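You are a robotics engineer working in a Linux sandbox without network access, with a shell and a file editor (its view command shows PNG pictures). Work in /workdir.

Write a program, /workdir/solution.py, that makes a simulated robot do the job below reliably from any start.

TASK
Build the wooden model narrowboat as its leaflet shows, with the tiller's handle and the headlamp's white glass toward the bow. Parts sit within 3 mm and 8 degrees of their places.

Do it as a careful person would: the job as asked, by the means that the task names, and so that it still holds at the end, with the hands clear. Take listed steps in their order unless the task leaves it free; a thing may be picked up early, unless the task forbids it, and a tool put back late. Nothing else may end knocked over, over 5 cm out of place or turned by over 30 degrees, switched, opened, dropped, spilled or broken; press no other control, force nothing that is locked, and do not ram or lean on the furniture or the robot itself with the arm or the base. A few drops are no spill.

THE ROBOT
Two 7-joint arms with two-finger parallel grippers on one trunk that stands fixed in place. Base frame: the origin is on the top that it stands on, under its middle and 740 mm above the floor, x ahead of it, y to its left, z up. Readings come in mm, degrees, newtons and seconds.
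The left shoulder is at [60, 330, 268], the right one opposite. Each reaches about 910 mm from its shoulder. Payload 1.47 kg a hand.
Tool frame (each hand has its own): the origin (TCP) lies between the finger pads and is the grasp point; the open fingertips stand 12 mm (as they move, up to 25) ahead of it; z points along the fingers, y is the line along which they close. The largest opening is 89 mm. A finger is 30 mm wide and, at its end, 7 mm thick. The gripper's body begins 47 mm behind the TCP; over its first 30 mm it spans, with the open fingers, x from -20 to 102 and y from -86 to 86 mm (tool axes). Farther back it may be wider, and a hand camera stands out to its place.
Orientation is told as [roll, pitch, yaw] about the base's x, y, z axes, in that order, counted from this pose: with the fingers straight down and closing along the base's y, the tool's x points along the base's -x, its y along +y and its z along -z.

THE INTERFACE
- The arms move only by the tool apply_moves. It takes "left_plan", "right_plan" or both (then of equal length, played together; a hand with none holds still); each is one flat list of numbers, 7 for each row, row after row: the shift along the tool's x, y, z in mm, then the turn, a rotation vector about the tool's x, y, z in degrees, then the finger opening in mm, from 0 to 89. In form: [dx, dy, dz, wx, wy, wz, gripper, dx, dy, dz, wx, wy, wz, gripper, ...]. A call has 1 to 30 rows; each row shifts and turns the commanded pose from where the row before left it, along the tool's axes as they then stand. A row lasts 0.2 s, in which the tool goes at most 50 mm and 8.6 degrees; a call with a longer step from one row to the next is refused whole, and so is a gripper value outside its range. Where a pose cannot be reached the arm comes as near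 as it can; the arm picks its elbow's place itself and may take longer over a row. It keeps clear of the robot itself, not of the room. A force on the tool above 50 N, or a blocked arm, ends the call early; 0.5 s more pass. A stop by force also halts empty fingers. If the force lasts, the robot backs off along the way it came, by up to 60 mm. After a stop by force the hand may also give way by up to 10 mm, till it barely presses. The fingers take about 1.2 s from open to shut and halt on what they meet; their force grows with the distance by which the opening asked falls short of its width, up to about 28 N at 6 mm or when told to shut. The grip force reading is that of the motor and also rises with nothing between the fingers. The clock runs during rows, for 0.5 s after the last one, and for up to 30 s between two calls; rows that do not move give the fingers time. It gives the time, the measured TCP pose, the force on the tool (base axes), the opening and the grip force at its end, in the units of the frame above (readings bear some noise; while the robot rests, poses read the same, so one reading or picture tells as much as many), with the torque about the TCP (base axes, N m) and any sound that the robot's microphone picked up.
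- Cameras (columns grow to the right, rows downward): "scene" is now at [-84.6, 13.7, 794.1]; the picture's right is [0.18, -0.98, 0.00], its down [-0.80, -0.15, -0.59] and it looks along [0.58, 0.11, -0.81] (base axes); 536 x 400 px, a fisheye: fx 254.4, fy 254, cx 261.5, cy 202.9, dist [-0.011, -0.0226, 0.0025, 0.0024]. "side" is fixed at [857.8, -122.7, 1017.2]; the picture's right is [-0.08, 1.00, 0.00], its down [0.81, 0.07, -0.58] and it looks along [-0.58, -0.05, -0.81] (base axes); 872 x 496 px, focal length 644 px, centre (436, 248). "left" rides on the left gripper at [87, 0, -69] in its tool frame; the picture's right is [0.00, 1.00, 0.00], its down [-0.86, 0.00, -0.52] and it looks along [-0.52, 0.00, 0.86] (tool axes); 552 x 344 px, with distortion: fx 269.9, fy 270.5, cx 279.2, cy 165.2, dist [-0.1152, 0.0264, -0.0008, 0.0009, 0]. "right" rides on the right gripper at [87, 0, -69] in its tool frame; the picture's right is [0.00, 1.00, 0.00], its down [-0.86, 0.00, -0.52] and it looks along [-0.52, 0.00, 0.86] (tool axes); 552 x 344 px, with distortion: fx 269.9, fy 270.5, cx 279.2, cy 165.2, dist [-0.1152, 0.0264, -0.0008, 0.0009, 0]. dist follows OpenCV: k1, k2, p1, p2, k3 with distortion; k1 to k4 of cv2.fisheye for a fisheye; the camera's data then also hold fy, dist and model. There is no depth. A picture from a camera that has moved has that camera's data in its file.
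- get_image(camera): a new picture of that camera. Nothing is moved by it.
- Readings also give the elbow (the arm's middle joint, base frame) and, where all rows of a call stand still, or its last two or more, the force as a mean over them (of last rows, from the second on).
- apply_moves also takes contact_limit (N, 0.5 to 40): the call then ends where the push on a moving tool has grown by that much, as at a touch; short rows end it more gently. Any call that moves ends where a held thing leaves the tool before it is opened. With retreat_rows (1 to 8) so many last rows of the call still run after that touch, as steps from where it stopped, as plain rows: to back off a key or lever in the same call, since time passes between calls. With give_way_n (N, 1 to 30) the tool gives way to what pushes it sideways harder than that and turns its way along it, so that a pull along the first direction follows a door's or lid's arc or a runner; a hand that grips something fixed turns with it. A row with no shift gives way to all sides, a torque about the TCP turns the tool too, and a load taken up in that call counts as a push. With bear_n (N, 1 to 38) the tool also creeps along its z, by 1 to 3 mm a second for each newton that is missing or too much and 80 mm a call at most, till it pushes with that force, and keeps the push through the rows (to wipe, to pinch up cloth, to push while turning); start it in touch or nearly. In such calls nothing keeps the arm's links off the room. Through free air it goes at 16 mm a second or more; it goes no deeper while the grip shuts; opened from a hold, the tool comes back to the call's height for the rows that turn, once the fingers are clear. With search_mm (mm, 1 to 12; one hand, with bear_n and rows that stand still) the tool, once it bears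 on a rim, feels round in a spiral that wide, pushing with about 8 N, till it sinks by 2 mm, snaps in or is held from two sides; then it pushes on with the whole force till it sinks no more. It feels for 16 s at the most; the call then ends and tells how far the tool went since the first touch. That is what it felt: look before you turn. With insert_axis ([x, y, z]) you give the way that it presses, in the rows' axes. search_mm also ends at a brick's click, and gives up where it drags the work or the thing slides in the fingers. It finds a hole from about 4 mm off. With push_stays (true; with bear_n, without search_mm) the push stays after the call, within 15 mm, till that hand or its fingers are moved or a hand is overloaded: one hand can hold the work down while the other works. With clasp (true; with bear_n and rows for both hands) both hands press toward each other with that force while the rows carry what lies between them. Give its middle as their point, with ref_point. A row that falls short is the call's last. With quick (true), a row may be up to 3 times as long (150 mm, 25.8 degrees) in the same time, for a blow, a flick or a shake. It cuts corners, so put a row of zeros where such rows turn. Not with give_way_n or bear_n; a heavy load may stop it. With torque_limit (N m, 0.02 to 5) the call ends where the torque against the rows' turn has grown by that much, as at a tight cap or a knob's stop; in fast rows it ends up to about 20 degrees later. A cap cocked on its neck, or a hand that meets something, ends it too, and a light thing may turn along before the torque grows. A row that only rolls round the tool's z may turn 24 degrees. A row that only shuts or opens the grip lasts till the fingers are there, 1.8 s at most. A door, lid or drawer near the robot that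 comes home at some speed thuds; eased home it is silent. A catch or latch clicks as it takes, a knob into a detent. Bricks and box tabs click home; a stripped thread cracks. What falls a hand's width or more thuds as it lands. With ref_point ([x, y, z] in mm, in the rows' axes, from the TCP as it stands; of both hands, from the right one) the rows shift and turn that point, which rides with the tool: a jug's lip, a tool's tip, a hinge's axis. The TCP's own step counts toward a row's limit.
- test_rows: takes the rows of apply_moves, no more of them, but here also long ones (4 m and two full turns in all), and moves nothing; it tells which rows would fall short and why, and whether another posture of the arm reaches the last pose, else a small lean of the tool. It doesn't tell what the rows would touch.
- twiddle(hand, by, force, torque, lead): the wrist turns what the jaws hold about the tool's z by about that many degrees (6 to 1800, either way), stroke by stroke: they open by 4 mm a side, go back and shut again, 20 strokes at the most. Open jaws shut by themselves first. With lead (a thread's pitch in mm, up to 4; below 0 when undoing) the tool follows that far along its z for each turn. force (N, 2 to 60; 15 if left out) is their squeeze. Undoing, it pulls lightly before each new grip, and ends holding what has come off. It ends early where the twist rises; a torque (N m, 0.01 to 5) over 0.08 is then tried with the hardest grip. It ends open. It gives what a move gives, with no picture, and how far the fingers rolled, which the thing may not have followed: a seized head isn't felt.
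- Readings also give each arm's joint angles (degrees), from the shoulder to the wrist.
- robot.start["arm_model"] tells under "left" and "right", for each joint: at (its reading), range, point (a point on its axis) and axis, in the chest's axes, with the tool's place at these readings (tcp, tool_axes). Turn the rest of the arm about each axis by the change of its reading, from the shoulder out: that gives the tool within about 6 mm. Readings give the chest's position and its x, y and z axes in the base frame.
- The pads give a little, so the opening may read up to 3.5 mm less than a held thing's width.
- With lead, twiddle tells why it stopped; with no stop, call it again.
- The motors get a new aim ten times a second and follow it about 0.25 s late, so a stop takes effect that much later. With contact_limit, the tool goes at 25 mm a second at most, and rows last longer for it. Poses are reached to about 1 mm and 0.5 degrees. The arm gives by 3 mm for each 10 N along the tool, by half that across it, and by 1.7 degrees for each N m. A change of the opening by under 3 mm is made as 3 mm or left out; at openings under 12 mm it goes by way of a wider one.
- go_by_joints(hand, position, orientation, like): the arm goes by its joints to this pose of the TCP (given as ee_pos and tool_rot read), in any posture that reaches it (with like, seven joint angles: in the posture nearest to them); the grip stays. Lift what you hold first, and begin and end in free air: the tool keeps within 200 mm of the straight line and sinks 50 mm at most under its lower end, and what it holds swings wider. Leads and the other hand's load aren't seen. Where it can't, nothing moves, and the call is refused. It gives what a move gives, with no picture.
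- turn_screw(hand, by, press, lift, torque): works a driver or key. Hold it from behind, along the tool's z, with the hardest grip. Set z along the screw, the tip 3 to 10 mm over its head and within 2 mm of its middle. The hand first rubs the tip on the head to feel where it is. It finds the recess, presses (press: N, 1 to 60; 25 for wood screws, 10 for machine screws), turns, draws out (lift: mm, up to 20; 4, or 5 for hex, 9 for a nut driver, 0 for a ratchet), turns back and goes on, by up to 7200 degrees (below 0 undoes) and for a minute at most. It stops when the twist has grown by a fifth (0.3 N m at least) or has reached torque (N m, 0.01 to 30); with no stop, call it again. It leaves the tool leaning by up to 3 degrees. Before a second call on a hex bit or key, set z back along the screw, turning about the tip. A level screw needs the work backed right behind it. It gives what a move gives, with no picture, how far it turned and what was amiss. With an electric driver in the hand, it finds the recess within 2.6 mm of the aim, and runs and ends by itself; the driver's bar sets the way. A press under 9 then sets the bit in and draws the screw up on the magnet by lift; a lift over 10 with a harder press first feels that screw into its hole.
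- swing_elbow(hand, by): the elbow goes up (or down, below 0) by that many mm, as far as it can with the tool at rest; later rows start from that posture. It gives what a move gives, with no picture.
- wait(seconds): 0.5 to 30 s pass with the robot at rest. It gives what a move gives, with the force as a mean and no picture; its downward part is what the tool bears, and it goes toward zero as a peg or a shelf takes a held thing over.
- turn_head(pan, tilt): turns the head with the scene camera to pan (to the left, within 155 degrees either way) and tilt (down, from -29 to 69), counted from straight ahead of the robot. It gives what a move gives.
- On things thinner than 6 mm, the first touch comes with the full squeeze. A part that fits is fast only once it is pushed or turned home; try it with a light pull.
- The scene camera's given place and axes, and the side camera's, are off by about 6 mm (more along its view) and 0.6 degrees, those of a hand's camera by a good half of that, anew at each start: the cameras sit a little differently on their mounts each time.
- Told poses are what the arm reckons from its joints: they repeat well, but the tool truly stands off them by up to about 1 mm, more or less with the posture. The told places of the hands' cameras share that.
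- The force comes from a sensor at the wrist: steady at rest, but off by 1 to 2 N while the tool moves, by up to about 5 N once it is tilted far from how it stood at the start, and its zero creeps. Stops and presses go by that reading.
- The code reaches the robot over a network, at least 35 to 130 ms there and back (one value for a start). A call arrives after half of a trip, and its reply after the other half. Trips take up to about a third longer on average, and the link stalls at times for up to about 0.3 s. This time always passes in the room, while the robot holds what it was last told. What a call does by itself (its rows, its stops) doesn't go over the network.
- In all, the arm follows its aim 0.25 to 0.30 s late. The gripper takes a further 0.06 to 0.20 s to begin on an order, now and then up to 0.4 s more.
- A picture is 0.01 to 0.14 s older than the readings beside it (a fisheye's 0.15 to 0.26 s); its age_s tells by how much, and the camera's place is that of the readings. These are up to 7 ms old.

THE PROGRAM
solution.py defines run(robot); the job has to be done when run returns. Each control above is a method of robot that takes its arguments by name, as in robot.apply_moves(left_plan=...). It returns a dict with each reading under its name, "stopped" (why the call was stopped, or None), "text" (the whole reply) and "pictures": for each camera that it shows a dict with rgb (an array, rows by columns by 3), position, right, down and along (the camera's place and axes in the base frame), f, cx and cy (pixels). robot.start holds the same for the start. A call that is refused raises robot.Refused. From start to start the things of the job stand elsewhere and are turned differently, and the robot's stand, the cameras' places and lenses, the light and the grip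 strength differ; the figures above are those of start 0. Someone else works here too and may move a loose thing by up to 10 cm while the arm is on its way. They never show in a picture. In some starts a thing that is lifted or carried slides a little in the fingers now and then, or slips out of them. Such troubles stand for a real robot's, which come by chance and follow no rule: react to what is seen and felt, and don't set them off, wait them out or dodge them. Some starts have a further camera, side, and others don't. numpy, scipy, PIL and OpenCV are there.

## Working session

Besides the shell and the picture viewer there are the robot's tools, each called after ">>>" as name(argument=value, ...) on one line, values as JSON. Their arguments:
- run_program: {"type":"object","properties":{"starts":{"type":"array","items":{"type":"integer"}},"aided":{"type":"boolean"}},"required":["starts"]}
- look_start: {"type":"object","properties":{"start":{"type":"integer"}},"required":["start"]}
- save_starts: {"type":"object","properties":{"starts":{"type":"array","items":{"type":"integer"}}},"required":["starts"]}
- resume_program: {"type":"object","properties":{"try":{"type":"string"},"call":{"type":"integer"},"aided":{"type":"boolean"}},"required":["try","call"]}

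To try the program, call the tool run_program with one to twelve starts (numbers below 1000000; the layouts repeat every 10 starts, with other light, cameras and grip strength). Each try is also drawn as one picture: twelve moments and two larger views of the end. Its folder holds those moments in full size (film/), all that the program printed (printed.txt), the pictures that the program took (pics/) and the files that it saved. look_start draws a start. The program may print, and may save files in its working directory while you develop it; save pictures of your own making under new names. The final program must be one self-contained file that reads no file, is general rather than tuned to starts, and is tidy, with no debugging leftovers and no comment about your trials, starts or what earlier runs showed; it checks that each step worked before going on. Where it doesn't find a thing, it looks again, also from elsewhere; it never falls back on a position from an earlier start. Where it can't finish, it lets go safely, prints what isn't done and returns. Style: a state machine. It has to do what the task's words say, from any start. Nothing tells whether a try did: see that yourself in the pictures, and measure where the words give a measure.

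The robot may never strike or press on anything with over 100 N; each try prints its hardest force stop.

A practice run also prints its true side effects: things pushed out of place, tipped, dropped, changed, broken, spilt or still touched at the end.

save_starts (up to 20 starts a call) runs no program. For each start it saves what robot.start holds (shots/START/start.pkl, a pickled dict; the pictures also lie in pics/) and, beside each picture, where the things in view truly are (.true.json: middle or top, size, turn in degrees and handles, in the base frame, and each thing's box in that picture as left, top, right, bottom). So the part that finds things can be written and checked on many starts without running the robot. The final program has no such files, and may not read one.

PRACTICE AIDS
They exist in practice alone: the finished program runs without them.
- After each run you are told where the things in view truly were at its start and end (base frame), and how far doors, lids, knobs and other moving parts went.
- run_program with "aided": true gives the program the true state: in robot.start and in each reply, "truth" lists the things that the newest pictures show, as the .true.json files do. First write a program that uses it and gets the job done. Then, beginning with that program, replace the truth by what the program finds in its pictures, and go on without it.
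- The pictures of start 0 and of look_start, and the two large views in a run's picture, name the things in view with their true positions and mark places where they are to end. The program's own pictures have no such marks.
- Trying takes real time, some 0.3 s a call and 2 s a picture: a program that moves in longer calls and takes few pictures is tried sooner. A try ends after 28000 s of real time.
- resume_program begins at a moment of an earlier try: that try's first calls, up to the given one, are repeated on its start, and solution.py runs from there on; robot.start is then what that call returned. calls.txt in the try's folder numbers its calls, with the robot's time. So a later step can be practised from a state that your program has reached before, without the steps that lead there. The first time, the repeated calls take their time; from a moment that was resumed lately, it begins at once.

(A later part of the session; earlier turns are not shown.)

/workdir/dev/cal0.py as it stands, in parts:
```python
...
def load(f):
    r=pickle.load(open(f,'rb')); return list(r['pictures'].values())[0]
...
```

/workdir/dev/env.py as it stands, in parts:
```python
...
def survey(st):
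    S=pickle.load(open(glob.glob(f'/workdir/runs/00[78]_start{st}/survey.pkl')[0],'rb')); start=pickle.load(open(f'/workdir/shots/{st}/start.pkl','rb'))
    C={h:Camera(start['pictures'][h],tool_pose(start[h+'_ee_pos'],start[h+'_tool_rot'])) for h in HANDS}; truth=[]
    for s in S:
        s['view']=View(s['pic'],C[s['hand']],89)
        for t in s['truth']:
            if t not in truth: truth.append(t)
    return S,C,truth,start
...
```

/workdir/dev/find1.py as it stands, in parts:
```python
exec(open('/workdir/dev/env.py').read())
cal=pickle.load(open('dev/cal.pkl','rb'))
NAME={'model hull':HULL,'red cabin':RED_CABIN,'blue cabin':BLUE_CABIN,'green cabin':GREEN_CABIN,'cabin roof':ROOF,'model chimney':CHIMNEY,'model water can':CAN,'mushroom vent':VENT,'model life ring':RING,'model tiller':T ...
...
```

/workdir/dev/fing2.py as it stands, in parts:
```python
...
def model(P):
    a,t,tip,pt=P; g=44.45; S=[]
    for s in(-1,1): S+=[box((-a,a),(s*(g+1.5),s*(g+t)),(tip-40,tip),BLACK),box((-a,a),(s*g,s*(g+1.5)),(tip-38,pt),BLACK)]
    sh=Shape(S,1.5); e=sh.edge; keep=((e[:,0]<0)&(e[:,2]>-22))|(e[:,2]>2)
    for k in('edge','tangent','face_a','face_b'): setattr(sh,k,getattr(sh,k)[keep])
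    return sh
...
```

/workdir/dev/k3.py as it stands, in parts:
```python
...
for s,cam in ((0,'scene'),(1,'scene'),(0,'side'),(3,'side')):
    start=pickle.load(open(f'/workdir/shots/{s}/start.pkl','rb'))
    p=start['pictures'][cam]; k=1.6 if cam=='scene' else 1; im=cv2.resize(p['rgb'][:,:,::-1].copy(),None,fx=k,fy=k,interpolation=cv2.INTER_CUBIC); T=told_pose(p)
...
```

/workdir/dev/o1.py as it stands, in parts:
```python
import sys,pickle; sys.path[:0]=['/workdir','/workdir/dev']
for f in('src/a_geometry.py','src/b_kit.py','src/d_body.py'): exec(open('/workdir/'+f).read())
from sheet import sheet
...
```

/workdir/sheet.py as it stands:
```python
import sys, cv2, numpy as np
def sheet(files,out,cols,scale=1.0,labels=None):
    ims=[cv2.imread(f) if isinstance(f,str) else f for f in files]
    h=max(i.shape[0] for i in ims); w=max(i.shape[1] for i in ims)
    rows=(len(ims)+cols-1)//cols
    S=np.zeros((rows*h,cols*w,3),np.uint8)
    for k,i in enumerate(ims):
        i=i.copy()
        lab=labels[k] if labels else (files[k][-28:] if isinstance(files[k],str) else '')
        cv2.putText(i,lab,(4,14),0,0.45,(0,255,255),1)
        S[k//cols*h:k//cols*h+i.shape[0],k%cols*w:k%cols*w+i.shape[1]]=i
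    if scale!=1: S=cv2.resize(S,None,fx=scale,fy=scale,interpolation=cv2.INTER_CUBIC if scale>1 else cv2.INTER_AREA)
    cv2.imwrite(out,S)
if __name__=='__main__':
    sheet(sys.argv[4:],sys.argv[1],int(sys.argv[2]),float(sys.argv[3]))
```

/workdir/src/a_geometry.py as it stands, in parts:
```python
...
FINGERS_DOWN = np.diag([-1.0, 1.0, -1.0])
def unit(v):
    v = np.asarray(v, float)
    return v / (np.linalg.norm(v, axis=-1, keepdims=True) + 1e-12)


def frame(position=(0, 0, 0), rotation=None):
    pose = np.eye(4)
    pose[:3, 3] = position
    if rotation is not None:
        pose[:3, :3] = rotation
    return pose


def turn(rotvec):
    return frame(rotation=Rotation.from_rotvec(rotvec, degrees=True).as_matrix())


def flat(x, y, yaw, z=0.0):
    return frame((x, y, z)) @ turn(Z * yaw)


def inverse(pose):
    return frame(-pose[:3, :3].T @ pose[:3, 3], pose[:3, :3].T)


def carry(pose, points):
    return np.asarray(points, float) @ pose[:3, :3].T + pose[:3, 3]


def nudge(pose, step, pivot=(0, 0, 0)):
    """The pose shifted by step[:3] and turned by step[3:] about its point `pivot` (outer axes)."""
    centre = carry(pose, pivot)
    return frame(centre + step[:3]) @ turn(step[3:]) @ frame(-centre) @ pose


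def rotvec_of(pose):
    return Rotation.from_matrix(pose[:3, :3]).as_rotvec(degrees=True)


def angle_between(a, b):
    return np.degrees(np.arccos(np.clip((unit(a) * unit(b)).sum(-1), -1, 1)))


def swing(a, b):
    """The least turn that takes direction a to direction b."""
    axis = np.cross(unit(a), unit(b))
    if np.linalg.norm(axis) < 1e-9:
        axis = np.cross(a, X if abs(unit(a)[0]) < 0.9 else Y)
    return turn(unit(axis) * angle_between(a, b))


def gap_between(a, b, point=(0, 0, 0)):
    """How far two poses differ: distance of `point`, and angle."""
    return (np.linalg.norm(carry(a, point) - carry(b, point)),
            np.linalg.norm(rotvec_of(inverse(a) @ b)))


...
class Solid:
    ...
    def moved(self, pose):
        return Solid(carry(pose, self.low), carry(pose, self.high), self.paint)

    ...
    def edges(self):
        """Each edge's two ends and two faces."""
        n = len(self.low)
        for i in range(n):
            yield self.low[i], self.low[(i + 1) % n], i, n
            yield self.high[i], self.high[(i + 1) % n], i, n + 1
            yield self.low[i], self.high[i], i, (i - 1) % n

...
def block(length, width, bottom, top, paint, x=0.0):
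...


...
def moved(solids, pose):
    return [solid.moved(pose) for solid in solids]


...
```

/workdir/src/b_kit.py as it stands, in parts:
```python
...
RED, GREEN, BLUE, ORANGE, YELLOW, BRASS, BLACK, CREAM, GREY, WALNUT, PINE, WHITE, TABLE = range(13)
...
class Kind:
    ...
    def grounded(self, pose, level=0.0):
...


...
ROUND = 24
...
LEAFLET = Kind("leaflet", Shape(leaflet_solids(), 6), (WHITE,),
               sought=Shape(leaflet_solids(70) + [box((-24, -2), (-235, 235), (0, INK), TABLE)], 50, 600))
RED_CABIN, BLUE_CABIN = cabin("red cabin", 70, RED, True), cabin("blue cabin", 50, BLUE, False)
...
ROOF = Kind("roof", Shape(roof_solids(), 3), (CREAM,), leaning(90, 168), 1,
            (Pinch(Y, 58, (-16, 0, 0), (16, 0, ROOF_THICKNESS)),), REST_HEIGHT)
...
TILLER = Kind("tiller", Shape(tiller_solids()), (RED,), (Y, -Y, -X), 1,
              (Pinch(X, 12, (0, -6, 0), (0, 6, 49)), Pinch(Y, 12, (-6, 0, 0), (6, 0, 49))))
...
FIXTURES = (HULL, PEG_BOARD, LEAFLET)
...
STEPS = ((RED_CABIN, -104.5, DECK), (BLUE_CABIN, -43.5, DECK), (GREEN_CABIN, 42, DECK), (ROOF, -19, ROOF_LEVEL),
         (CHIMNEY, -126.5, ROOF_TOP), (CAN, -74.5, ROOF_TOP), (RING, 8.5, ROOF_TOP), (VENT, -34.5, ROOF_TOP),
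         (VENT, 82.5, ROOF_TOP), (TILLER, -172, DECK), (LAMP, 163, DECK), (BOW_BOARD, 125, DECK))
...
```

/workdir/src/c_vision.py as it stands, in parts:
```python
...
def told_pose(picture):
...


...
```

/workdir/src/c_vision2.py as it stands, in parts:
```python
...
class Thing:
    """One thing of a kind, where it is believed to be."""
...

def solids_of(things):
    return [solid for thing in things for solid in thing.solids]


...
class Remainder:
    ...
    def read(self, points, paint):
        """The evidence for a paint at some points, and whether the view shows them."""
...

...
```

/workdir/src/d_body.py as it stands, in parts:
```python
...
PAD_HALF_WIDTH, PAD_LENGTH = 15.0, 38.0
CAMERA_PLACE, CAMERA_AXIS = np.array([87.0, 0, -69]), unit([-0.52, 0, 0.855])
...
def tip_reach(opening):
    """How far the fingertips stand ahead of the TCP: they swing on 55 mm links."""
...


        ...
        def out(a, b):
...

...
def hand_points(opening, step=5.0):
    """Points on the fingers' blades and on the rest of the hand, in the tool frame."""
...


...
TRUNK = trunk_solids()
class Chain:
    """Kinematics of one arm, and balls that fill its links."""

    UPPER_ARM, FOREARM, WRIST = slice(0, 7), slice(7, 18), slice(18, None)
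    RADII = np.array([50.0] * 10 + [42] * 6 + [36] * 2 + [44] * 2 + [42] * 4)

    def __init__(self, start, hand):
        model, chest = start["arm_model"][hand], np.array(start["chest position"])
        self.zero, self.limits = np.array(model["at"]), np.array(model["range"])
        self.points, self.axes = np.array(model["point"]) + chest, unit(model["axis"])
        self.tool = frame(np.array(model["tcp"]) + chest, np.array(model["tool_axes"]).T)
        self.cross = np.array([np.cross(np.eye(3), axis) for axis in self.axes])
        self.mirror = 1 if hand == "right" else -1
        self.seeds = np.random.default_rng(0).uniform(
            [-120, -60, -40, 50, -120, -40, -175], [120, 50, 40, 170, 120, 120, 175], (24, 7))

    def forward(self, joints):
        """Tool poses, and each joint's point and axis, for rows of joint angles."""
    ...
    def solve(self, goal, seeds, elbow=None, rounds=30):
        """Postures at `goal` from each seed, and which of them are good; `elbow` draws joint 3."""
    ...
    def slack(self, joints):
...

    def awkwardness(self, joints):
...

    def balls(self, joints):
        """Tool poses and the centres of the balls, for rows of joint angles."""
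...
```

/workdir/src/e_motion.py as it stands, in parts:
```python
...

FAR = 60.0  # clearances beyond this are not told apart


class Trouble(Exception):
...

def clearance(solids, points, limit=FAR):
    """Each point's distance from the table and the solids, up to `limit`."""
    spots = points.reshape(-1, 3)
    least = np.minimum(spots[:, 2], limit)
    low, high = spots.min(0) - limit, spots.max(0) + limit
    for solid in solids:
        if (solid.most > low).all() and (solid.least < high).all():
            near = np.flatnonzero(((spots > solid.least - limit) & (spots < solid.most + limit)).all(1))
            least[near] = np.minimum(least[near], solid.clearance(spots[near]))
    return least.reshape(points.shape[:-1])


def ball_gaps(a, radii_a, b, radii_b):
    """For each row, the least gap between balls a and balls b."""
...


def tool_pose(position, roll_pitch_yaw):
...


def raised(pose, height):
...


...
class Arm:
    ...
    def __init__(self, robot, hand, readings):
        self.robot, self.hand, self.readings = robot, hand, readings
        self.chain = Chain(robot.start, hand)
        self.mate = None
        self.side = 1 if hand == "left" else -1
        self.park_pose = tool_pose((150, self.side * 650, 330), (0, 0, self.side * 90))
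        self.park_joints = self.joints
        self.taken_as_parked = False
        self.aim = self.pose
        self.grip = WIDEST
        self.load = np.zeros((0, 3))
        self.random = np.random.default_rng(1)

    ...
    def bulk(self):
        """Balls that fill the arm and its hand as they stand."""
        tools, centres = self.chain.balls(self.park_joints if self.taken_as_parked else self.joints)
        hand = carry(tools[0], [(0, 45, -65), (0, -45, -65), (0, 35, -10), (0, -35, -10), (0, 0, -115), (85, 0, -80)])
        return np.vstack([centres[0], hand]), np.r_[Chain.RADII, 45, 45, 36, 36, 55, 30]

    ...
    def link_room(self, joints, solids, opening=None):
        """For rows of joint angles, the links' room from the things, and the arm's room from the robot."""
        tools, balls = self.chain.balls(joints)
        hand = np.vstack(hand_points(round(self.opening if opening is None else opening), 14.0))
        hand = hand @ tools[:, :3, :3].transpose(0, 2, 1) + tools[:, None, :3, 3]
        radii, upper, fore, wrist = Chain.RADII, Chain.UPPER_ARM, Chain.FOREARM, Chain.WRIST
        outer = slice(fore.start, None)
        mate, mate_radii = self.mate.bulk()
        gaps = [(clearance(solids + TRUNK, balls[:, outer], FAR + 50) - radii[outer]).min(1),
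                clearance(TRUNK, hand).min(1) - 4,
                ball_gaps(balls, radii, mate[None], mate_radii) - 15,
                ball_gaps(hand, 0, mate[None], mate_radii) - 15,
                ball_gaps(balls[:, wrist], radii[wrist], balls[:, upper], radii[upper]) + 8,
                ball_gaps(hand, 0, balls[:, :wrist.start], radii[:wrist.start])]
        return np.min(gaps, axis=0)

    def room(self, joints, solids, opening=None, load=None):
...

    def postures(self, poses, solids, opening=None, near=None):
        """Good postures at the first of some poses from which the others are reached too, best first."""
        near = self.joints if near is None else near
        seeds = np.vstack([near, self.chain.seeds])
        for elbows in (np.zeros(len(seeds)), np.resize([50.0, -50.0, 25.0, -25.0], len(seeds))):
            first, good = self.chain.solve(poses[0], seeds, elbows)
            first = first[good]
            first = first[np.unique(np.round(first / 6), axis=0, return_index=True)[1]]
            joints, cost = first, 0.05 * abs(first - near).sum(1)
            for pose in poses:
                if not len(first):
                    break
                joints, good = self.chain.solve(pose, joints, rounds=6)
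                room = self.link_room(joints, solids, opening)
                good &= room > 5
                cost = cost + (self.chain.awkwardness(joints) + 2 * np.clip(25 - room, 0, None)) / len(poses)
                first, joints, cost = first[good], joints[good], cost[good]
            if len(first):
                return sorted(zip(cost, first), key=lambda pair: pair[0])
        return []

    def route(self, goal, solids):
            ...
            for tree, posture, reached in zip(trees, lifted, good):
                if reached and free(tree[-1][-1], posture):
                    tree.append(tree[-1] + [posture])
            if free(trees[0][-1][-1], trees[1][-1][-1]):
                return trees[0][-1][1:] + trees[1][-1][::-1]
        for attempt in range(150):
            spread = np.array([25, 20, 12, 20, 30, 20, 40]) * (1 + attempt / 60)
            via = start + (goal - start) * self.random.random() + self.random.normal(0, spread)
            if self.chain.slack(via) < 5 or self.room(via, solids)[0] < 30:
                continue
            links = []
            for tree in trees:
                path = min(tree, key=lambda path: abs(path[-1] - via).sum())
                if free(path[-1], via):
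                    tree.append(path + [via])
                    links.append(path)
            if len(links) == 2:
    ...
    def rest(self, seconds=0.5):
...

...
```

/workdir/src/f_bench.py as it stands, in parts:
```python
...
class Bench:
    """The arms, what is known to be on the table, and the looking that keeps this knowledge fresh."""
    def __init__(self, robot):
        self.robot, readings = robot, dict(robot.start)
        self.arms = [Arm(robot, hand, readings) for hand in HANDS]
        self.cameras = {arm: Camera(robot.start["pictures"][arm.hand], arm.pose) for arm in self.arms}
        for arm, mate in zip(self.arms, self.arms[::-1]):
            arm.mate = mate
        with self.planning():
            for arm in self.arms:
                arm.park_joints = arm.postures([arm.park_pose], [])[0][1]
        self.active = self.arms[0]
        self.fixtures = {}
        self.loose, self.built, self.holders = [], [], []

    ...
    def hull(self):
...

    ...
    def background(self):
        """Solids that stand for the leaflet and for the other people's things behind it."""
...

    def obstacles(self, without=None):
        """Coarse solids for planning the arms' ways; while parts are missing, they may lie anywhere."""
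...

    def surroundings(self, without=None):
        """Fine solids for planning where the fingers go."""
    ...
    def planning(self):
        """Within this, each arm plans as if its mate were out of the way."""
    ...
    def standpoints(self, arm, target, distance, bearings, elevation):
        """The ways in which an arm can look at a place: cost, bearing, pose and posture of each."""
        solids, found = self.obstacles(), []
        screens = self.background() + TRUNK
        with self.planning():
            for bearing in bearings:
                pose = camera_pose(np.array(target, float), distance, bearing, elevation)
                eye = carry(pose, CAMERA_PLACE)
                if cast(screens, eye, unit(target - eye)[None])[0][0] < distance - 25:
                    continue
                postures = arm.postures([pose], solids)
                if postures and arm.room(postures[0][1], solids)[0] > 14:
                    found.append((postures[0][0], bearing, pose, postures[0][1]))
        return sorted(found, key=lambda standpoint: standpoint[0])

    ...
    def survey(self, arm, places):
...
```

```bash
cd /workdir && python3 - <<'E'
s=open('src/d_body.py').read()
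s=s.replace('''    RADII = np.array([50.0] * 10 + [42] * 6 + [36] * 2 + [44] * 2 + [42] * 4)
''','''    RADII = np.array([50.0] * 10 + [42] * 6 + [36] * 2 + [44] * 2 + [42] * 4)
    EASY_RANGES = np.array([(-175, 175), (-75, 105), (-110, 110), (0, 180), (-140, 140), (-50, 175), (-175, 175)])
''')
s=s.replace('''        self.zero, self.limits = np.array(model["at"]), np.array(model["range"])
''','''        self.zero, self.limits = np.array(model["at"]), np.clip(Chain.EASY_RANGES, *np.hsplit(np.array(model["range"]), 2))
''')
open('src/d_body.py','w').write(s)
s=open('src/e_motion.py').read()
s=s.replace('''        self.park_pose = tool_pose((150, self.side * 650, 330), (0, 0, self.side * 90))
        self.park_joints = self.joints
''','''        self.park_pose = self.chain.forward(PARK_JOINTS)[0][0]
        self.column = np.array([(*self.chain.points[0, :2], height) for height in (60, 110, 160, 210)])
''')
s=s.replace('''FAR = 60.0  # clearances beyond this are not told apart
''','''FAR = 60.0  # clearances beyond this are not told apart
PARK_JOINTS = np.array([-130.0, 15, 0, 70, 0, 95, 0])  # leans an idle arm outward, away from the table
''')
s=s.replace("self.park_joints if","PARK_JOINTS if")
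s=s.replace('''        return np.vstack([centres[0], hand]), np.r_[Chain.RADII, 45, 45, 36, 36, 55, 30]''','''        return np.vstack([centres[0], hand, self.column]), np.r_[Chain.RADII, 45, 45, 36, 36, 55, 30, [50] * 4]''')
a=s.index("        gaps = [(clearance(solids + TRUNK"); b=s.index("        return np.min(gaps, axis=0)")
s=s[:a]+'''        gaps = [(clearance(solids + TRUNK, balls[:, outer], FAR + 50) - radii[outer]).min(1),
                clearance(TRUNK, hand).min(1) - 10,
                ball_gaps(balls, radii, mate[None], mate_radii) - 26,
                ball_gaps(hand, 0, mate[None], mate_radii) - 22,
                ball_gaps(balls[:, wrist], radii[wrist], balls[:, upper], radii[upper]) - 23,
                ball_gaps(hand, 0, balls[:, :wrist.start], radii[:wrist.start]) - 22,
                ball_gaps(hand, 0, self.column[None], 50) - 26]
'''+s[b:]
s=s.replace('''            if self.chain.slack(via) < 5 or self.room(via, solids)[0] < 30:''','''            if (self.chain.slack(via) < 5 or self.room(via, solids)[0] < 30
                    or self.chain.forward(via)[0][0, 2, 3] > tools[:, 2, 3].max() + 100 + attempt):''')
open('src/e_motion.py','w').write(s)
s=open('src/f_bench.py').read()
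s=s.replace('''        with self.planning():
            for arm in self.arms:
                arm.park_joints = arm.postures([arm.park_pose], [])[0][1]
''','')
s=s.replace("arm.park_joints","PARK_JOINTS")
s=s.replace("        screens = self.background() + TRUNK\n","        screens = TRUNK + (self.background() if LEAFLET in self.fixtures else [])\n")
open('src/f_bench.py','w').write(s)
E
cat > src/g_grasp.py <<'E'


# ---------------------------------------------------------------- planning how to move a part

PAD_SETBACK = 1.4  # the pads end this far behind the fingertips
STAND_OFF, LIFT, HOVER = 55.0, 45.0, 14.0
SPARE = 7.0  # room between each open finger and the part before it is taken
SLACK = 4.0  # and after it is let go


@dataclass(eq=False)
class Plan:
    """How one arm takes a part and where it sets it down."""
    arm: Arm
    thing: Thing
    width: float
    pose: np.ndarray  # the part's, where it lies
    hold: np.ndarray  # the tool's, in the part's frame
    target: np.ndarray  # the part's, where it is to go
    way_out: np.ndarray  # the direction in which the open fingers leave it there
    postures: tuple  # the arm's, before the part and over the target
    cost: float


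def backed(tool, distance):
    return tool @ frame(-Z * distance)


def finger_place(pinch, axes, floors):
    """Where the tool, turned to `axes` in the part's frame, covers a pinch best; and how well, from 0 to 1.

    `floors` lists the planes, as upward direction and level, that the fingertips have to stay above.
    """
    least, most = np.array(pinch.least, float), np.array(pinch.most, float)
    middle = (least + most) / 2
    patch = np.stack(np.meshgrid(*[np.linspace(a, b, 9 if b > a else 1) for a, b in zip(least, most)]), -1)
    patch = (patch.reshape(-1, 3) - middle) @ axes
    tips = np.mgrid[-16:16.1:1, 0:1, -12:26:0.5].reshape(3, -1).T
    behind = tips[:, None, 2] - PAD_SETBACK - patch[:, 2]
    inside = np.minimum(PAD_HALF_WIDTH - abs(tips[:, None, 0] - patch[:, 0]), np.minimum(behind, PAD_LENGTH - behind))
    covered = np.clip(inside / 3, 0, 1).mean(1)
    half = np.array([PAD_HALF_WIDTH, pinch.width / 2 + 7, 0])
    heights = np.array([(middle + tips @ axes.T) @ up - abs(up @ axes) @ half - level for up, level in floors])
    worth = covered - 0.012 * (np.clip(4 - heights, 0, None) ** 2).sum(0) - 0.003 * abs(tips[:, 0]) - 0.001 * tips[:, 2]
    best = np.where(heights.min(0) >= 1, worth, -np.inf).argmax()
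    place = middle + axes @ (tips[best] - Z * tip_reach(pinch.width))
    return frame(place, axes), covered[best] * (heights[:, best].min() >= 1)


def holds(kind, pose, floor):
    """Yields the ways to hold a part that lies in `pose` and is to rest on `floor`: flaw, width and tool pose."""
    up = pose[2, :3]
    floors = [(up, (kind.shape.corners @ up).min()), floor]
    for pinch in kind.pinches:
        if max(abs(pinch.axis @ up), abs(pinch.axis @ floor[0])) > 0.45:
            continue
        for side, angle in itertools.product((1, -1), range(0, 360, 15)):
            ahead = carry(turn(pinch.axis * angle), unit(np.cross(pinch.axis, (X if pinch.axis[2] else Z))))
            if ahead @ up < -0.3 and ahead @ floor[0] < 0.02:
                axes = np.c_[np.cross(side * pinch.axis, ahead), side * pinch.axis, ahead]
                hold, covered = finger_place(pinch, axes, floors)
                span = covered * np.linalg.norm(np.subtract(pinch.most, pinch.least))
                if span > 3:
                    yield 5 * pinch.flaw + 25 * (1 - covered) ** 2 + 60 / span, pinch.width, hold


def unhandiness(tool):
    """A cost for how far a tool leans, and for how flat its camera looks at what it holds."""
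    elevation = 90 - angle_between(tool[:3, :3] @ CAMERA_PLACE, Z)
    return (angle_between(tool[:3, 2], -Z) / 17) ** 2 + max(0, 38 - elevation) + 1000 * (elevation < 15)


def hand_room(tools, opening, solids):
    """The least room round the hand in some poses; its body has to keep further off than its blades."""
    blades, body = hand_points(round(opening))
    return min(clearance(solids, np.array([carry(tool, points) for tool in tools]), 20).min() - margin
               for points, margin in ((blades, 0), (body, 4)))


def crowding(room):
    return np.inf if room < 0.8 else 1.5 * max(0, 6 - room) ** 1.5


class Planner:
    """Finds the handiest way to bring a loose part to one of some targets."""

    def __init__(self, bench, thing, barred):
        self.bench, self.thing, self.barred = bench, thing, barred
        self.solids, self.coarse = bench.surroundings(thing), bench.obstacles(thing)

    def taking(self, pose, hold, width):
        """Cost and tool poses of taking the part."""
        tool = pose @ hold
        path = [backed(tool, distance) for distance in (STAND_OFF, 36, 18, 0)]
        room = min(hand_room(path, width + 2 * SPARE, self.solids),
                   hand_room([raised(tool, height) for height in (0, 15, 30)], width, self.solids))
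        own = hand_room(path, width + 2 * SPARE, self.thing.solids[:0] + moved(self.thing.kind.shape.solids, pose))
        return crowding(room) + crowding(own + 2), [path[0], tool, raised(tool, LIFT)], None

    def leaving(self, target, hold, width):
        """Cost and tool poses of setting the part down and leaving it, and the way out."""
        tool, own = target @ hold, moved(self.thing.kind.shape.solids, target)
        room = hand_room([raised(tool, height) for height in (0, 12, 25)], width, self.solids)
        choices = []
        for way in (unit(Z - tool[:3, 2]), -tool[:3, 2], Z):
            path = [frame(way * distance) @ tool for distance in (0, 10, 22, 36, STAND_OFF)]
            cost = crowding(min(room, hand_room(path, width + 2 * SLACK, self.solids)))
            cost += crowding(hand_room(path, width + 2 * SLACK, own) + 1.5) * 2
            choices.append((cost, [raised(tool, LIFT), tool, path[-1]], way))
        return min(choices, key=lambda choice: choice[0])

    def easiest(self, arm, poses, hold, width, judge, enough=3):
        """The part pose at which an arm works most easily: cost, that pose, the posture and the way out."""
        guesses = sorted((unhandiness(pose @ hold) + 0.3 * arm.strain(pose @ hold), k) for k, pose in enumerate(poses))
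        found = []
        for guess, k in guesses[:14]:
            if guess > 200 or len(found) >= enough:
                break
            if any(who is arm and max(gap_between(poses[k] @ hold, tool)) < 8 for who, tool in self.barred):
                continue
            cost, tools, way = judge(poses[k], hold, width)
            postures = arm.postures(tools, self.coarse, width + 2 * SPARE) if cost < np.inf else []
            if postures:
                found.append((cost + unhandiness(tools[1]) + 0.25 * postures[0][0], poses[k], postures[0][1], way))
        return min(found, key=lambda option: option[0], default=None)

    def plan(self, targets, seated):
        """The best plan, or None. The targets differ only by turns about the vertical and by shifts."""
        kind, pose = self.thing.kind, rested(self.thing.kind, self.thing.pose)
        poses = [pose @ spin for spin in kind.turns] if kind.folds == ROUND and abs(pose[2, 2]) > 0.9999 else [pose]
        up = targets[0][2, :3]
        floor = up, 0.0 if seated else (kind.shape.corners @ up).min()
        options = [(flaw + unhandiness(pose @ hold) + unhandiness(targets[0] @ hold), flaw, width, hold)
                   for flaw, width, hold in holds(kind, pose, floor)]
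        best = None
        with self.bench.planning():
            for least, flaw, width, hold in sorted(options, key=lambda option: option[0]):
                if least > (best.cost - 6 if best else 500):
                    break
                for arm in self.bench.arms:
                    take = self.easiest(arm, poses, hold, width, self.taking)
                    leave = take and self.easiest(arm, targets, hold, width, self.leaving)
                    if leave:
                        cost = flaw + take[0] + leave[0] + 2 * (arm is not self.bench.active)
                        if not best or cost < best.cost:
                            best = Plan(arm, self.thing, width, take[1], hold, leave[1], leave[3],
                                        (take[2], leave[2]), cost)
        return best
E
python3 - <<'E'
s=open('/workdir/src/e_motion.py').read()
s=s.replace('''    def postures(self''','''    def strain(self, tool):
        """A quick guess of how awkward a tool pose is, from a single search."""
        joints, good = self.chain.solve(tool, self.chain.seeds[:0].reshape(0, 7).tolist() + [self.chain.facing(tool)], np.zeros(1), 14)
        return self.chain.awkwardness(joints[0]) + 150 * (not good[0])

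    def postures(self''')
open('/workdir/src/e_motion.py','w').write(s)
E
```

```text
(no output)
```

```bash
cd /workdir && python3 - <<'E'
s=open('/workdir/src/e_motion.py').read()
a=s.index("    def strain(self"); b=s.index("    def postures(self")
s=s[:a]+'''    def strains(self, tools):
        """A quick guess of how awkward each of some tool poses is."""
        x, y = (tools[:, :2, 3] - self.column[0, :2]).T
        seeds = np.tile([0.0, 0, 0, 110, 0, 70, 0], (len(tools), 1))
        seeds[:, 0] = self.chain.mirror * np.degrees(np.arctan2(y, x))
        joints, good = self.chain.solve(tools, seeds, np.zeros(len(tools)), 18)
        return self.chain.awkwardness(joints) + 100 * ~good + 2 * np.clip(15 - self.link_room(joints, []), 0, 60)

'''+s[b:]
open('/workdir/src/e_motion.py','w').write(s)
s=open('/workdir/src/g_grasp.py').read()
s=s.replace('''        guesses = sorted((unhandiness(pose @ hold) + 0.3 * arm.strain(pose @ hold), k) for k, pose in enumerate(poses))
        found = []
        for guess, k in guesses[:14]:
            if guess > 200 or len(found) >= enough:
                break
''','''        found = []
        for k in np.argsort(arm.strains(np.array(poses) @ hold))[:12]:
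            if len(found) >= enough:
                break
''')
s=s.replace("self.thing.solids[:0] + moved","moved")
open('/workdir/src/g_grasp.py','w').write(s)
s=open('/workdir/src/c_vision2.py').read()
s=s.replace('''def solids_of(things):''','''def rested(kind, pose, within=7.0):
    """The pose, set square on the side that it nearly rests on, if there is such a side."""
    ups = np.array([carry(spin, rest[2, :3]) for rest in kind.rests for spin in kind.turns]) @ pose[:3, :3].T
    up = ups[ups[:, 2].argmax()]
    return nudge(pose, np.r_[0, 0, 0, rotvec_of(swing(up, Z))], kind.shape.centre) if angle_between(up, Z) < within else pose


def solids_of(things):''')
open('/workdir/src/c_vision2.py','w').write(s)
E
cat > dev/p1.py <<'E'
exec(open('/workdir/dev/find1.py').read().split("if __name__")[0])
class Rb: pass
def world(st,rng):
    start=pickle.load(open(f'/workdir/shots/{st}/start.pkl','rb')); rb=Rb(); rb.start=start; B=Bench(rb); T=[]
    for s in pickle.load(open(glob.glob(f'/workdir/runs/00[78]_start{st}/survey.pkl')[0],'rb')):
        T+=[t for t in s['truth'] if t not in T]
    for t in T:
        k=NAME.get(t['name']); c=np.array(t['centre'])
        if not k: continue
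        R=turn(Z*t['yaw'])
        if t['tilt']>60: R=turn(Z*rng.uniform(0,360))@k.rests[1+(k is TILLER)*rng.integers(2)]
        elif t['tilt']>10: R=R@turn(Y*t['tilt'])
        P=frame(c-R[:3,:3]@k.shape.centre,R[:3,:3]); P=k.grounded(P,t['foot_top_z'][0])
        if k is LEAFLET: P=flat(*c[:2],t['yaw']+90)@frame((-t['size'][1]/2,0,0))
        th=Thing(k,P)
        if k in FIXTURES: B.fixtures[k]=th
        else: B.loose.append(th)
        if k is ROOF: B.holders=moved([block(245,64,0,12,GREY)],flat(*c[:2],t['yaw']))
    return B
if __name__=='__main__':
  for st in map(int,sys.argv[2:]):
    B=world(st,np.random.default_rng(int(sys.argv[1])+st)); out=[]
    for kind,x,z in STEPS:
        th=next(t for t in B.loose if t.kind is kind); t0=time.time()
        targets=[B.hull.pose@frame((x,0,z))@s for s in kind.turns]
        p=Planner(B,th,[]).plan(targets,True)
        if p: out.append(f"{kind.name[:5]} {p.arm.hand[0]} c{p.cost:.0f} {angle_between((p.pose@p.hold)[:3,2],-Z):.0f}/{angle_between((p.target@p.hold)[:3,2],-Z):.0f} {time.time()-t0:.0f}s")
        else: out.append(f"{kind.name[:5]} NONE{th.centre[:2].round().astype(int)} {time.time()-t0:.0f}s")
        B.loose.remove(th); B.built.append(Thing(kind,targets[0]))
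    print(st,B.fixtures[LEAFLET].pose[0,3].round(),' | '.join(out),flush=True)
E
time python3 dev/p1.py 0 10 11
```

```text
10 439.0 red c NONE[381 282] 5s | blue  NONE[366 375] 6s | green NONE[193 228] 2s | roof l c46 0/0 1s | chimn NONE[ 424 -538] 0s | water NONE[ 137 -500] 0s | life  NONE[ 177 -457] 22s | vent NONE[ 375 -241] 16s | vent NONE[ 515 -353] 8s | tille NONE[ 381 -346] 0s | headl NONE[ 171 -315] 2s | bow b r c74 15/15 7s
11 393.0 red c NONE[408 454] 3s | blue  NONE[282 543] 3s | green NONE[229 377] 2s | roof l c49 0/0 1s | chimn NONE[  97 -151] 0s | water NONE[322 -56] 0s | life  NONE[ 330 -410] 9s | vent NONE[ 372 -215] 25s | vent NONE[  58 -229] 12s | tille NONE[ 367 -281] 0s | headl l c70 15/15 2s | bow b NONE[ 207 -379] 3s
real	2m10.572s
user	2m8.432s
sys	0m1.960s
```

```bash
cd /workdir && cat > dev/p2.py <<'E'
exec(open('/workdir/dev/p1.py').read().split("if __name__")[0])
B=world(10,np.random.default_rng(0))
for kind,x,z in (STEPS[0],STEPS[4],STEPS[7]):
    th=next(t for t in B.loose if t.kind is kind); P=Planner(B,th,[]); pose=rested(kind,th.pose); T=B.hull.pose@frame((x,0,z))
    print(kind.name,pose)
    for flaw,w,h in list(holds(kind,pose,(Z,0.)))[:9]:
        tool=pose@h
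        print(round(flaw),w,h[:3,3],h[:3,2],round(unhandiness(tool)),P.taking(pose,h,w)[0],P.leaving(T,h,w)[0],hand_room([tool],w+14,P.solids),hand_room([tool],w+14,th.solids),len(B.arms[0].postures([tool],P.coarse)))
E
python3 dev/p2.py
```

```text
Traceback (most recent call last):
  File "/workdir/dev/p2.py", line 1, in <module>
    exec(open('/workdir/dev/p1.py').read().split("if __name__")[0])
    ~~~~^^^^^^^^^^^^^^^^^^^^^^^^^^^^^^^^^^^^^^^^^^^^^^^^^^^^^^^^^^^
  File "<string>", line 1
    exec(open('/workdir/dev/find1.py').read().split("
                                                    ^
SyntaxError: unterminated string literal (detected at line 1)
```

```bash
cd /workdir && python3 - <<'E'
a=open('dev/find1.py').read().split("if __name__")[0]; p=open('dev/p1.py').read()
w=p[p.index('class Rb'):p.index("if __name__=='__main__':\n  for")]
open('dev/env2.py','w').write("exec(open('/workdir/dev/env.py').read())\n"+[l for l in a.split('\n') if l.startswith('NAME')][0]+'\n'+w)
open('dev/p1.py','w').write("exec(open('/workdir/dev/env2.py').read())\n"+p[p.index("if __name__=='__main__':\n  for"):])
E
sed -i "1s/.*/exec(open('\/workdir\/dev\/env2.py').read())/" dev/p2.py; python3 dev/p2.py
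```

```text
red cabin [[ -0.62  -0.79   0.   381.  ]
 [  0.79  -0.62  -0.   282.  ]
 [  0.    -0.     1.     0.03]
 [  0.     0.     0.     1.  ]]
6 56 [-0.93  0.   27.62] [ 0.87  0.   -0.5 ] 1072 inf inf -39.14983379032009 -39.14983379032009 0
7 56 [-1.85  0.   29.33] [ 0.71  0.   -0.71] 1052 inf 34.76868639486878 -8.577834461489555 -8.577834461489555 0
7 56 [-1.59  0.   29.76] [ 0.5   0.   -0.87] 1033 18.818317937340485 32.08768498358639 6.296480262116251 3.0 0
7 56 [-2.49  0.   28.29] [ 0.26  0.   -0.97] 15 5.729154344183525 6.895536194560753 6.5967908614330675 5.9790477580100045 0
4 56 [-0.    0.   25.11] [ 0.  0. -1.] 0 5.823014598841793 6.989930784540608 6.677425909843443 6.677425909843443 0
7 56 [ 2.49  0.   28.29] [-0.26  0.   -0.97] 1 5.72892786282154 6.895536194560844 6.596859864983916 5.9791793283751105 0
7 56 [ 1.59  0.   29.76] [-0.5   0.   -0.87] 3 7.179472658410425 32.08768498358626 6.296510527693577 2.999999999999943 0
7 56 [ 1.85  0.   29.33] [-0.71  0.   -0.71] 7 9.296931936611516 34.76868639486854 3.623061948695522 2.317579596684425 0
6 56 [ 0.93  0.   27.62] [-0.87  0.   -0.5 ] 12 inf inf -5.9332563833602165 0.3333333333333144 0
chimney [[   0.     -0.65    0.76  413.04]
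 [   0.     -0.76   -0.65 -528.58]
 [   1.      0.     -0.      5.8 ]
 [   0.      0.      0.      1.  ]]
30 13.6 [20.56  0.   43.61] [-0.5   0.   -0.87] 1072 inf 0.5253512684235924 -40.44079491243504 -40.44079491243504 0
41 13.6 [24.01  0.   42.01] [-0.71  0.   -0.71] 1052 inf 0.27515045305169245 -8.130857305065327 -8.130857305065327 0
39 13.6 [24.71  0.   31.11] [-0.87  0.   -0.5 ] 1033 20.5674817739955 0.5751722768748744 1.5571345752843158 1.5571345752843158 0
21 13.6 [22.4   0.   25.04] [-0.97  0.   -0.26] 15 inf 0.6176190259792085 0.38741715145306443 0.38741715145306443 0
5 13.6 [20.46  0.   19.  ] [-1.  0. -0.] 0 21.309023128642902 0.5605419984552702 1.4836696024228964 1.4836696024228964 0
30 13.6 [20.56  0.   43.61] [-0.5   0.   -0.87] 12 25.214115091829704 0.5253512684235924 0.9815588370304873 0.9815588370304873 0
41 13.6 [24.01  0.   42.01] [-0.71  0.   -0.71] 7 19.347751945898096 0.27515045305169245 1.6872149608351812 1.6872149608351812 0
39 13.6 [24.71  0.   31.11] [-0.87  0.   -0.5 ] 3 20.5674817739955 11.040207736855237 1.5571345752843158 1.5571345752843158 0
21 13.6 [22.4   0.   25.04] [-0.97  0.   -0.26] 1 inf inf 0.38741715145306443 0.38741715145306443 0
vent [[  -0.91    0.41   -0.    375.  ]
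 [  -0.41   -0.91   -0.   -241.  ]
 [  -0.     -0.      1.      7.5 ]
 [   0.      0.      0.      1.  ]]
11 20 [-12.31   0.    26.66] [ 0.87  0.   -0.5 ] 1072 inf 20.756741466947076 -60.05219904601972 -32.642722775856484 0
11 20 [-6.    0.   29.56] [ 0.71  0.   -0.71] 1052 inf 11.410252982068869 -47.099620317740516 -0.8805198835208472 0
11 20 [-0.22  0.   30.38] [ 0.5   0.   -0.87] 1033 inf 13.695854641853327 -38.56451110970892 2.6811717265078983 2
11 20 [ 5.71  0.   29.19] [ 0.26  0.   -0.97] 15 inf 12.61271688979207 -16.326321760423582 2.4998254715683004 4
10 20 [-0.    0.   26.49] [ 0.  0. -1.] 0 18.750482502094197 14.196574978396725 1.3368103316669817 2.1922949084842855 3
11 20 [-5.71  0.   29.19] [-0.26  0.   -0.97] 1 2.756110800743252 12.61271688979207 6.561257720532353 2.4998248076772995 3
11 20 [ 0.22  0.   30.38] [-0.5   0.   -0.87] 3 2.2717824026129665 13.695854641853327 8.559282983474418 2.681165668228516 3
11 20 [ 6.    0.   29.56] [-0.71  0.   -0.71] 7 3.7378024344245615 11.410252982068869 9.18963141219815 2.1619581085664095 0
11 20 [12.31  0.   26.66] [-0.87  0.   -0.5 ] 12 4.8391055591201315 12.398697770938362 5.150851199147631 2.1857724446136864 0
```

```bash
cd /workdir && python3 - <<'E'
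s=open('/workdir/src/e_motion.py').read()
s=s.replace('''            least[near] = np.minimum(least[near], solid.clearance(spots[near]))
''','''            from_ball = np.linalg.norm(spots[near] - solid.centre, axis=1) - solid.radius
            least[near] = np.minimum(least[near], np.maximum(solid.clearance(spots[near]), from_ball))
''')
open('/workdir/src/e_motion.py','w').write(s)
s=open('/workdir/src/g_grasp.py').read()
s=s.replace("yield 5 * pinch.flaw + 25 * (1 - covered) ** 2 + 60 / span, pinch.width, hold","yield 5 * pinch.flaw + 10 * (1 - covered) + 160 / span, pinch.width, hold")
open('/workdir/src/g_grasp.py','w').write(s)
E
cat > dev/p2.py <<'E'
exec(open('/workdir/dev/env2.py').read())
B=world(10,np.random.default_rng(0)); a=B.arms[0]
th=next(t for t in B.loose if t.kind is RED_CABIN); T=th.pose@frame((0,0,25),FINGERS_DOWN)
q,g=a.chain.solve(T,a.chain.seeds,np.zeros(24)); print(a.chain.limits.T,q[:5],g)
q=q[g]
with B.planning(): print(a.link_room(q,[]),a.link_room(q,B.obstacles()),a.link_room(q,B.background()))
print(B.fixtures[LEAFLET].pose)
E
python3 dev/p2.py
```

```text
[[-175.  -75. -110.    0. -140.  -50. -175.]
 [ 175.  105.  110.  180.  140.  175.  175.]] [[   8.51   -0.54   -0.01  158.81    0.     21.73  -43.48]
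 [ 162.88 -155.    -32.95  128.63   25.29 -147.45  163.03]
 [ 110.51 -173.93  -74.39  158.4  -163.31  159.23  -31.53]
 [   8.41   -0.54    0.09  158.81    0.01   21.73  -43.48]
 [   8.53   -0.54   -0.03  158.81    0.     21.73  -43.48]] [ True False False  True  True  True  True False  True  True  True  True  True False  True  True False  True False  True  True False  True  True]
[3.02 3.02 3.02 3.02 3.02 3.02 3.02 3.02 3.02 3.02 3.02 3.02 3.02 3.02 3.02 3.02 3.02] [3.02 3.02 3.02 3.02 3.02 3.02 3.02 3.02 3.02 3.02 3.02 3.02 3.02 3.02 3.02 3.02 3.02] [3.02 3.02 3.02 3.02 3.02 3.02 3.02 3.02 3.02 3.02 3.02 3.02 3.02 3.02 3.02 3.02 3.02]
[[  1.     0.02   0.   438.51]
 [ -0.02   1.     0.   -61.32]
 [  0.     0.     1.     0.  ]
 [  0.     0.     0.     1.  ]]
```

```bash
cd /workdir && cat >> dev/p2.py <<'E'
for x in (381,340,300,270):
  T[0,3]=x; q=a.chain.solve(T,a.chain.seeds[:1],np.zeros(1))[0]; tools,b=a.chain.balls(q); hand=carry(tools[0],np.vstack(hand_points(89,14.0)))[None]; r=Chain.RADII; U,W=Chain.UPPER_ARM,Chain.WRIST
  print(q,'w-up %d hand-up %d hand-fore %d'%(ball_gaps(b[:,W],r[W],b[:,U],r[U])[0],ball_gaps(hand,0,b[:,U],r[U])[0],ball_gaps(hand,0,b[:,7:18],r[7:18])[0]),(clearance(TRUNK,b[:,7:],110)-r[7:]).min(),clearance(TRUNK,hand).min())
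  with B.planning():
    m,mr=a.mate.bulk(); print(ball_gaps(b,r,m[None],mr),ball_gaps(hand,0,m[None],mr),ball_gaps(hand,0,a.column[None],50))
E
python3 dev/p2.py | tail -8
```

```text
[[  8.51  -0.54  -0.01 158.81   0.    21.73 -43.48]] w-up 154 hand-up 228 hand-fore 105 60.0 13.021071537239122
[488.89] [550.65] [210.54]
[[  9.73  -7.28  -0.   166.66   0.01  20.62 -42.26]] w-up 114 hand-up 191 hand-fore 105 60.0 13.021071537241385
[489.16] [534.79] [173.16]
[[ 11.31 -15.06   0.   174.24   0.01  20.83 -40.68]] w-up 74 hand-up 155 hand-fore 105 60.0 13.021071537243673
[489.57] [521.72] [134.45]
[[ 12.87 -22.39   0.02 179.92   0.03  22.46 -39.13]] w-up 45 hand-up 130 hand-fore 105 34.82654253146853 13.02107153724599
[490.03] [513.59] [105.85]
```

```bash
cd /workdir && python3 - <<'E'
s=open('/workdir/src/e_motion.py').read()
s=s.replace('''def clearance(solids, points, limit=FAR):
    """Each point's distance from the table and the solids, up to `limit`."""
    spots = points.reshape(-1, 3)
    least = np.minimum(spots[:, 2], limit)
''','''def clearance(solids, points, limit=FAR, table=0.0):
    """Each point's distance from the table and the solids, up to `limit`."""
    spots = points.reshape(-1, 3)
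    least = np.minimum(spots[:, 2] - table, limit)
''')
s=s.replace("clearance(TRUNK, hand).min(1) - 10,","clearance(TRUNK, hand, table=-np.inf).min(1) - 10,")
open('/workdir/src/e_motion.py','w').write(s)
E
(python3 dev/p1.py 0 10 11 12 13 14 > /tmp/a.txt & python3 dev/p1.py 0 15 16 17 18 19 > /tmp/b.txt; wait); cat /tmp/a.txt /tmp/b.txt
```

```text
10 439.0 red c l c30 0/0 3s | blue  l c28 0/0 2s | green r c35 0/0 3s | roof l c48 0/0 1s | chimn NONE[ 424 -538] 1s | water NONE[ 137 -500] 0s | life  l c98 45/45 20s | vent l c49 0/0 12s | vent r c59 15/15 7s | tille NONE[ 381 -346] 0s | headl r c112 60/60 3s | bow b r c86 15/15 8s
11 393.0 red c l c39 15/15 4s | blue  l c33 15/15 3s | green l c56 15/15 2s | roof l c51 0/0 1s | chimn NONE[  97 -151] 1s | water NONE[322 -56] 2s | life  r c89 0/0 12s | vent l c52 0/0 13s | vent NONE[  58 -229] 13s | tille NONE[ 367 -281] 1s | headl l c61 15/15 2s | bow b NONE[ 207 -379] 5s
12 447.0 red c l c44 15/15 3s | blue  NONE[117 -11] 2s | green r c33 0/0 3s | roof NONE[376 -31] 0s | chimn NONE[ 104 -197] 0s | water NONE[ 345 -296] 0s | life  r c81 0/0 13s | vent r c70 30/30 19s | vent r c79 30/30 20s | tille NONE[ 265 -587] 1s | headl r c42 30/30 2s | bow b r c84 15/15 7s
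13 430.0 red c r c41 0/0 3s | blue  l c27 0/0 2s | green l c28 0/0 1s | roof NONE[357  16] 0s | chimn NONE[126  91] 0s | water NONE[ 459 -222] 0s | life  l c95 45/45 22s | vent l c50 0/0 14s | vent l c49 0/0 9s | tille NONE[ 348 -187] 0s | headl l c31 0/0 2s | bow b l c83 15/15 8s
14 450.0 red c l c29 0/0 2s | blue  l c34 15/15 2s | green r c35 0/0 2s | roof l c47 0/0 1s | chimn NONE[ 99 -64] 0s | water NONE[ 408 -383] 1s | life  l c82 0/0 12s | vent l c67 30/30 13s | vent l c49 0/0 5s | tille NONE[ 460 -235] 0s | headl l c19 0/0 1s | bow b r c159 60/60 3s
15 432.0 red c l c43 0/0 5s | blue  l c38 0/0 4s | green l c57 15/15 3s | roof r c50 0/0 1s | chimn l c96 0/90 2s | water NONE[  84 -128] 1s | life  l c79 0/0 15s | vent r c51 0/0 12s | vent NONE[24 81] 5s | tille NONE[ 522 -153] 0s | headl r c21 0/0 2s | bow b l c76 0/0 8s
16 434.0 red c NONE[124  88] 2s | blue  l c48 15/15 5s | green r c33 0/0 3s | roof NONE[369 -33] 0s | chimn NONE[ 411 -426] 1s | water NONE[ 523 -311] 0s | life  NONE[ 367 -444] 0s | vent r c55 0/0 12s | vent r c72 30/30 18s | tille NONE[ 403 -288] 1s | headl r c44 30/30 3s | bow b r c83 15/15 7s
17 438.0 red c l c33 15/15 2s | blue  l c27 0/0 2s | green NONE[207 373] 2s | roof l c47 0/0 1s | chimn NONE[ 403 -146] 0s | water NONE[ 296 -140] 1s | life  r c84 0/0 13s | vent r c54 0/0 11s | vent l c54 15/15 7s | tille NONE[ 390 -258] 1s | headl l c61 15/15 3s | bow b r c93 15/15 7s
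18 445.0 red c r c46 0/0 3s | blue  l c41 0/0 5s | green l c46 15/15 2s | roof NONE[372 137] 0s | chimn NONE[ 546 -305] 1s | water NONE[ 488 -176] 2s | life  l c83 0/0 14s | vent r c51 0/0 13s | vent l c73 45/45 19s | tille NONE[227 -44] 1s | headl NONE[  88 -234] 3s | bow b l c76 0/0 8s
19 387.0 red c r c35 0/0 3s | blue  NONE[ 76 204] 3s | green l c27 0/0 2s | roof l c48 0/0 1s | chimn NONE[106 -80] 0s | water NONE[ 351 -330] 2s | life  l c79 0/0 15s | vent r c55 0/0 13s | vent l c50 0/0 8s | tille NONE[ 105 -217] 1s | headl r c32 15/15 2s | bow b r c103 15/15 5s
```

```bash
cd /workdir && cat > dev/k6.py <<'E'
exec(open('/workdir/dev/env.py').read())
ims=[]
for s in range(20):
    start=pickle.load(open(f'/workdir/shots/{s}/start.pkl','rb'))
    if 'side' not in start['pictures']: continue
    p=start['pictures']['side']; k=2; im=cv2.resize(p['rgb'][:,:,::-1].copy(),None,fx=k,fy=k,interpolation=cv2.INTER_CUBIC); T=told_pose(p)
    pr=lambda P:(lambda x:(x[:,:2]/x[:,2:]*p['f']+[p['cx'],p['cy']])*k)(carry(inverse(T),P))
    for so in TRUNK[:3]:
        for a,b,_,_ in so.edges():
            u=pr(np.array([a,b])).astype(int); cv2.line(im,tuple(u[0]),tuple(u[1]),(0,0,255),1)
    c=pr(np.zeros((1,3)))[0].astype(int)
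    if c[1]<200: continue
    ims.append(im[max(0,c[1]-400):c[1]+90,max(0,c[0]-170):c[0]+170]); print(s,p['position'])
sheet(ims[:10],'v/a.png',5,1)
E
python3 dev/k6.py
```

```text
0 [ 857.8 -122.7 1017.2]
1 [885.7 527.1 737.7]
2 [ 799.3 -857.9  690.7]
3 [ 836.3 -154.9  946.4]
4 [908.5 -67.6 858.3]
5 [ 852.7 -416.9  682.3]
6 [ 866.9 -166.5  955.5]
7 [1102.5 -508.9 1128.2]
8 [1114.1  640.2 1076. ]
9 [ 861.5 -408.6  788.4]
10 [851.3 448.2 768.8]
11 [1123.    14.6 1162.5]
12 [ 529.  -932.5  813.7]
13 [169.9 848.3 662.9]
14 [ 187.4 1119.7  880.7]
15 [ 369.5 -677.8  723.4]
16 [ 790.2 -973.8  976.8]
17 [-34.4 843.  741.3]
18 [975.8  -8.2 849.2]
19 [ 632.2 -419.5  962.4]
```

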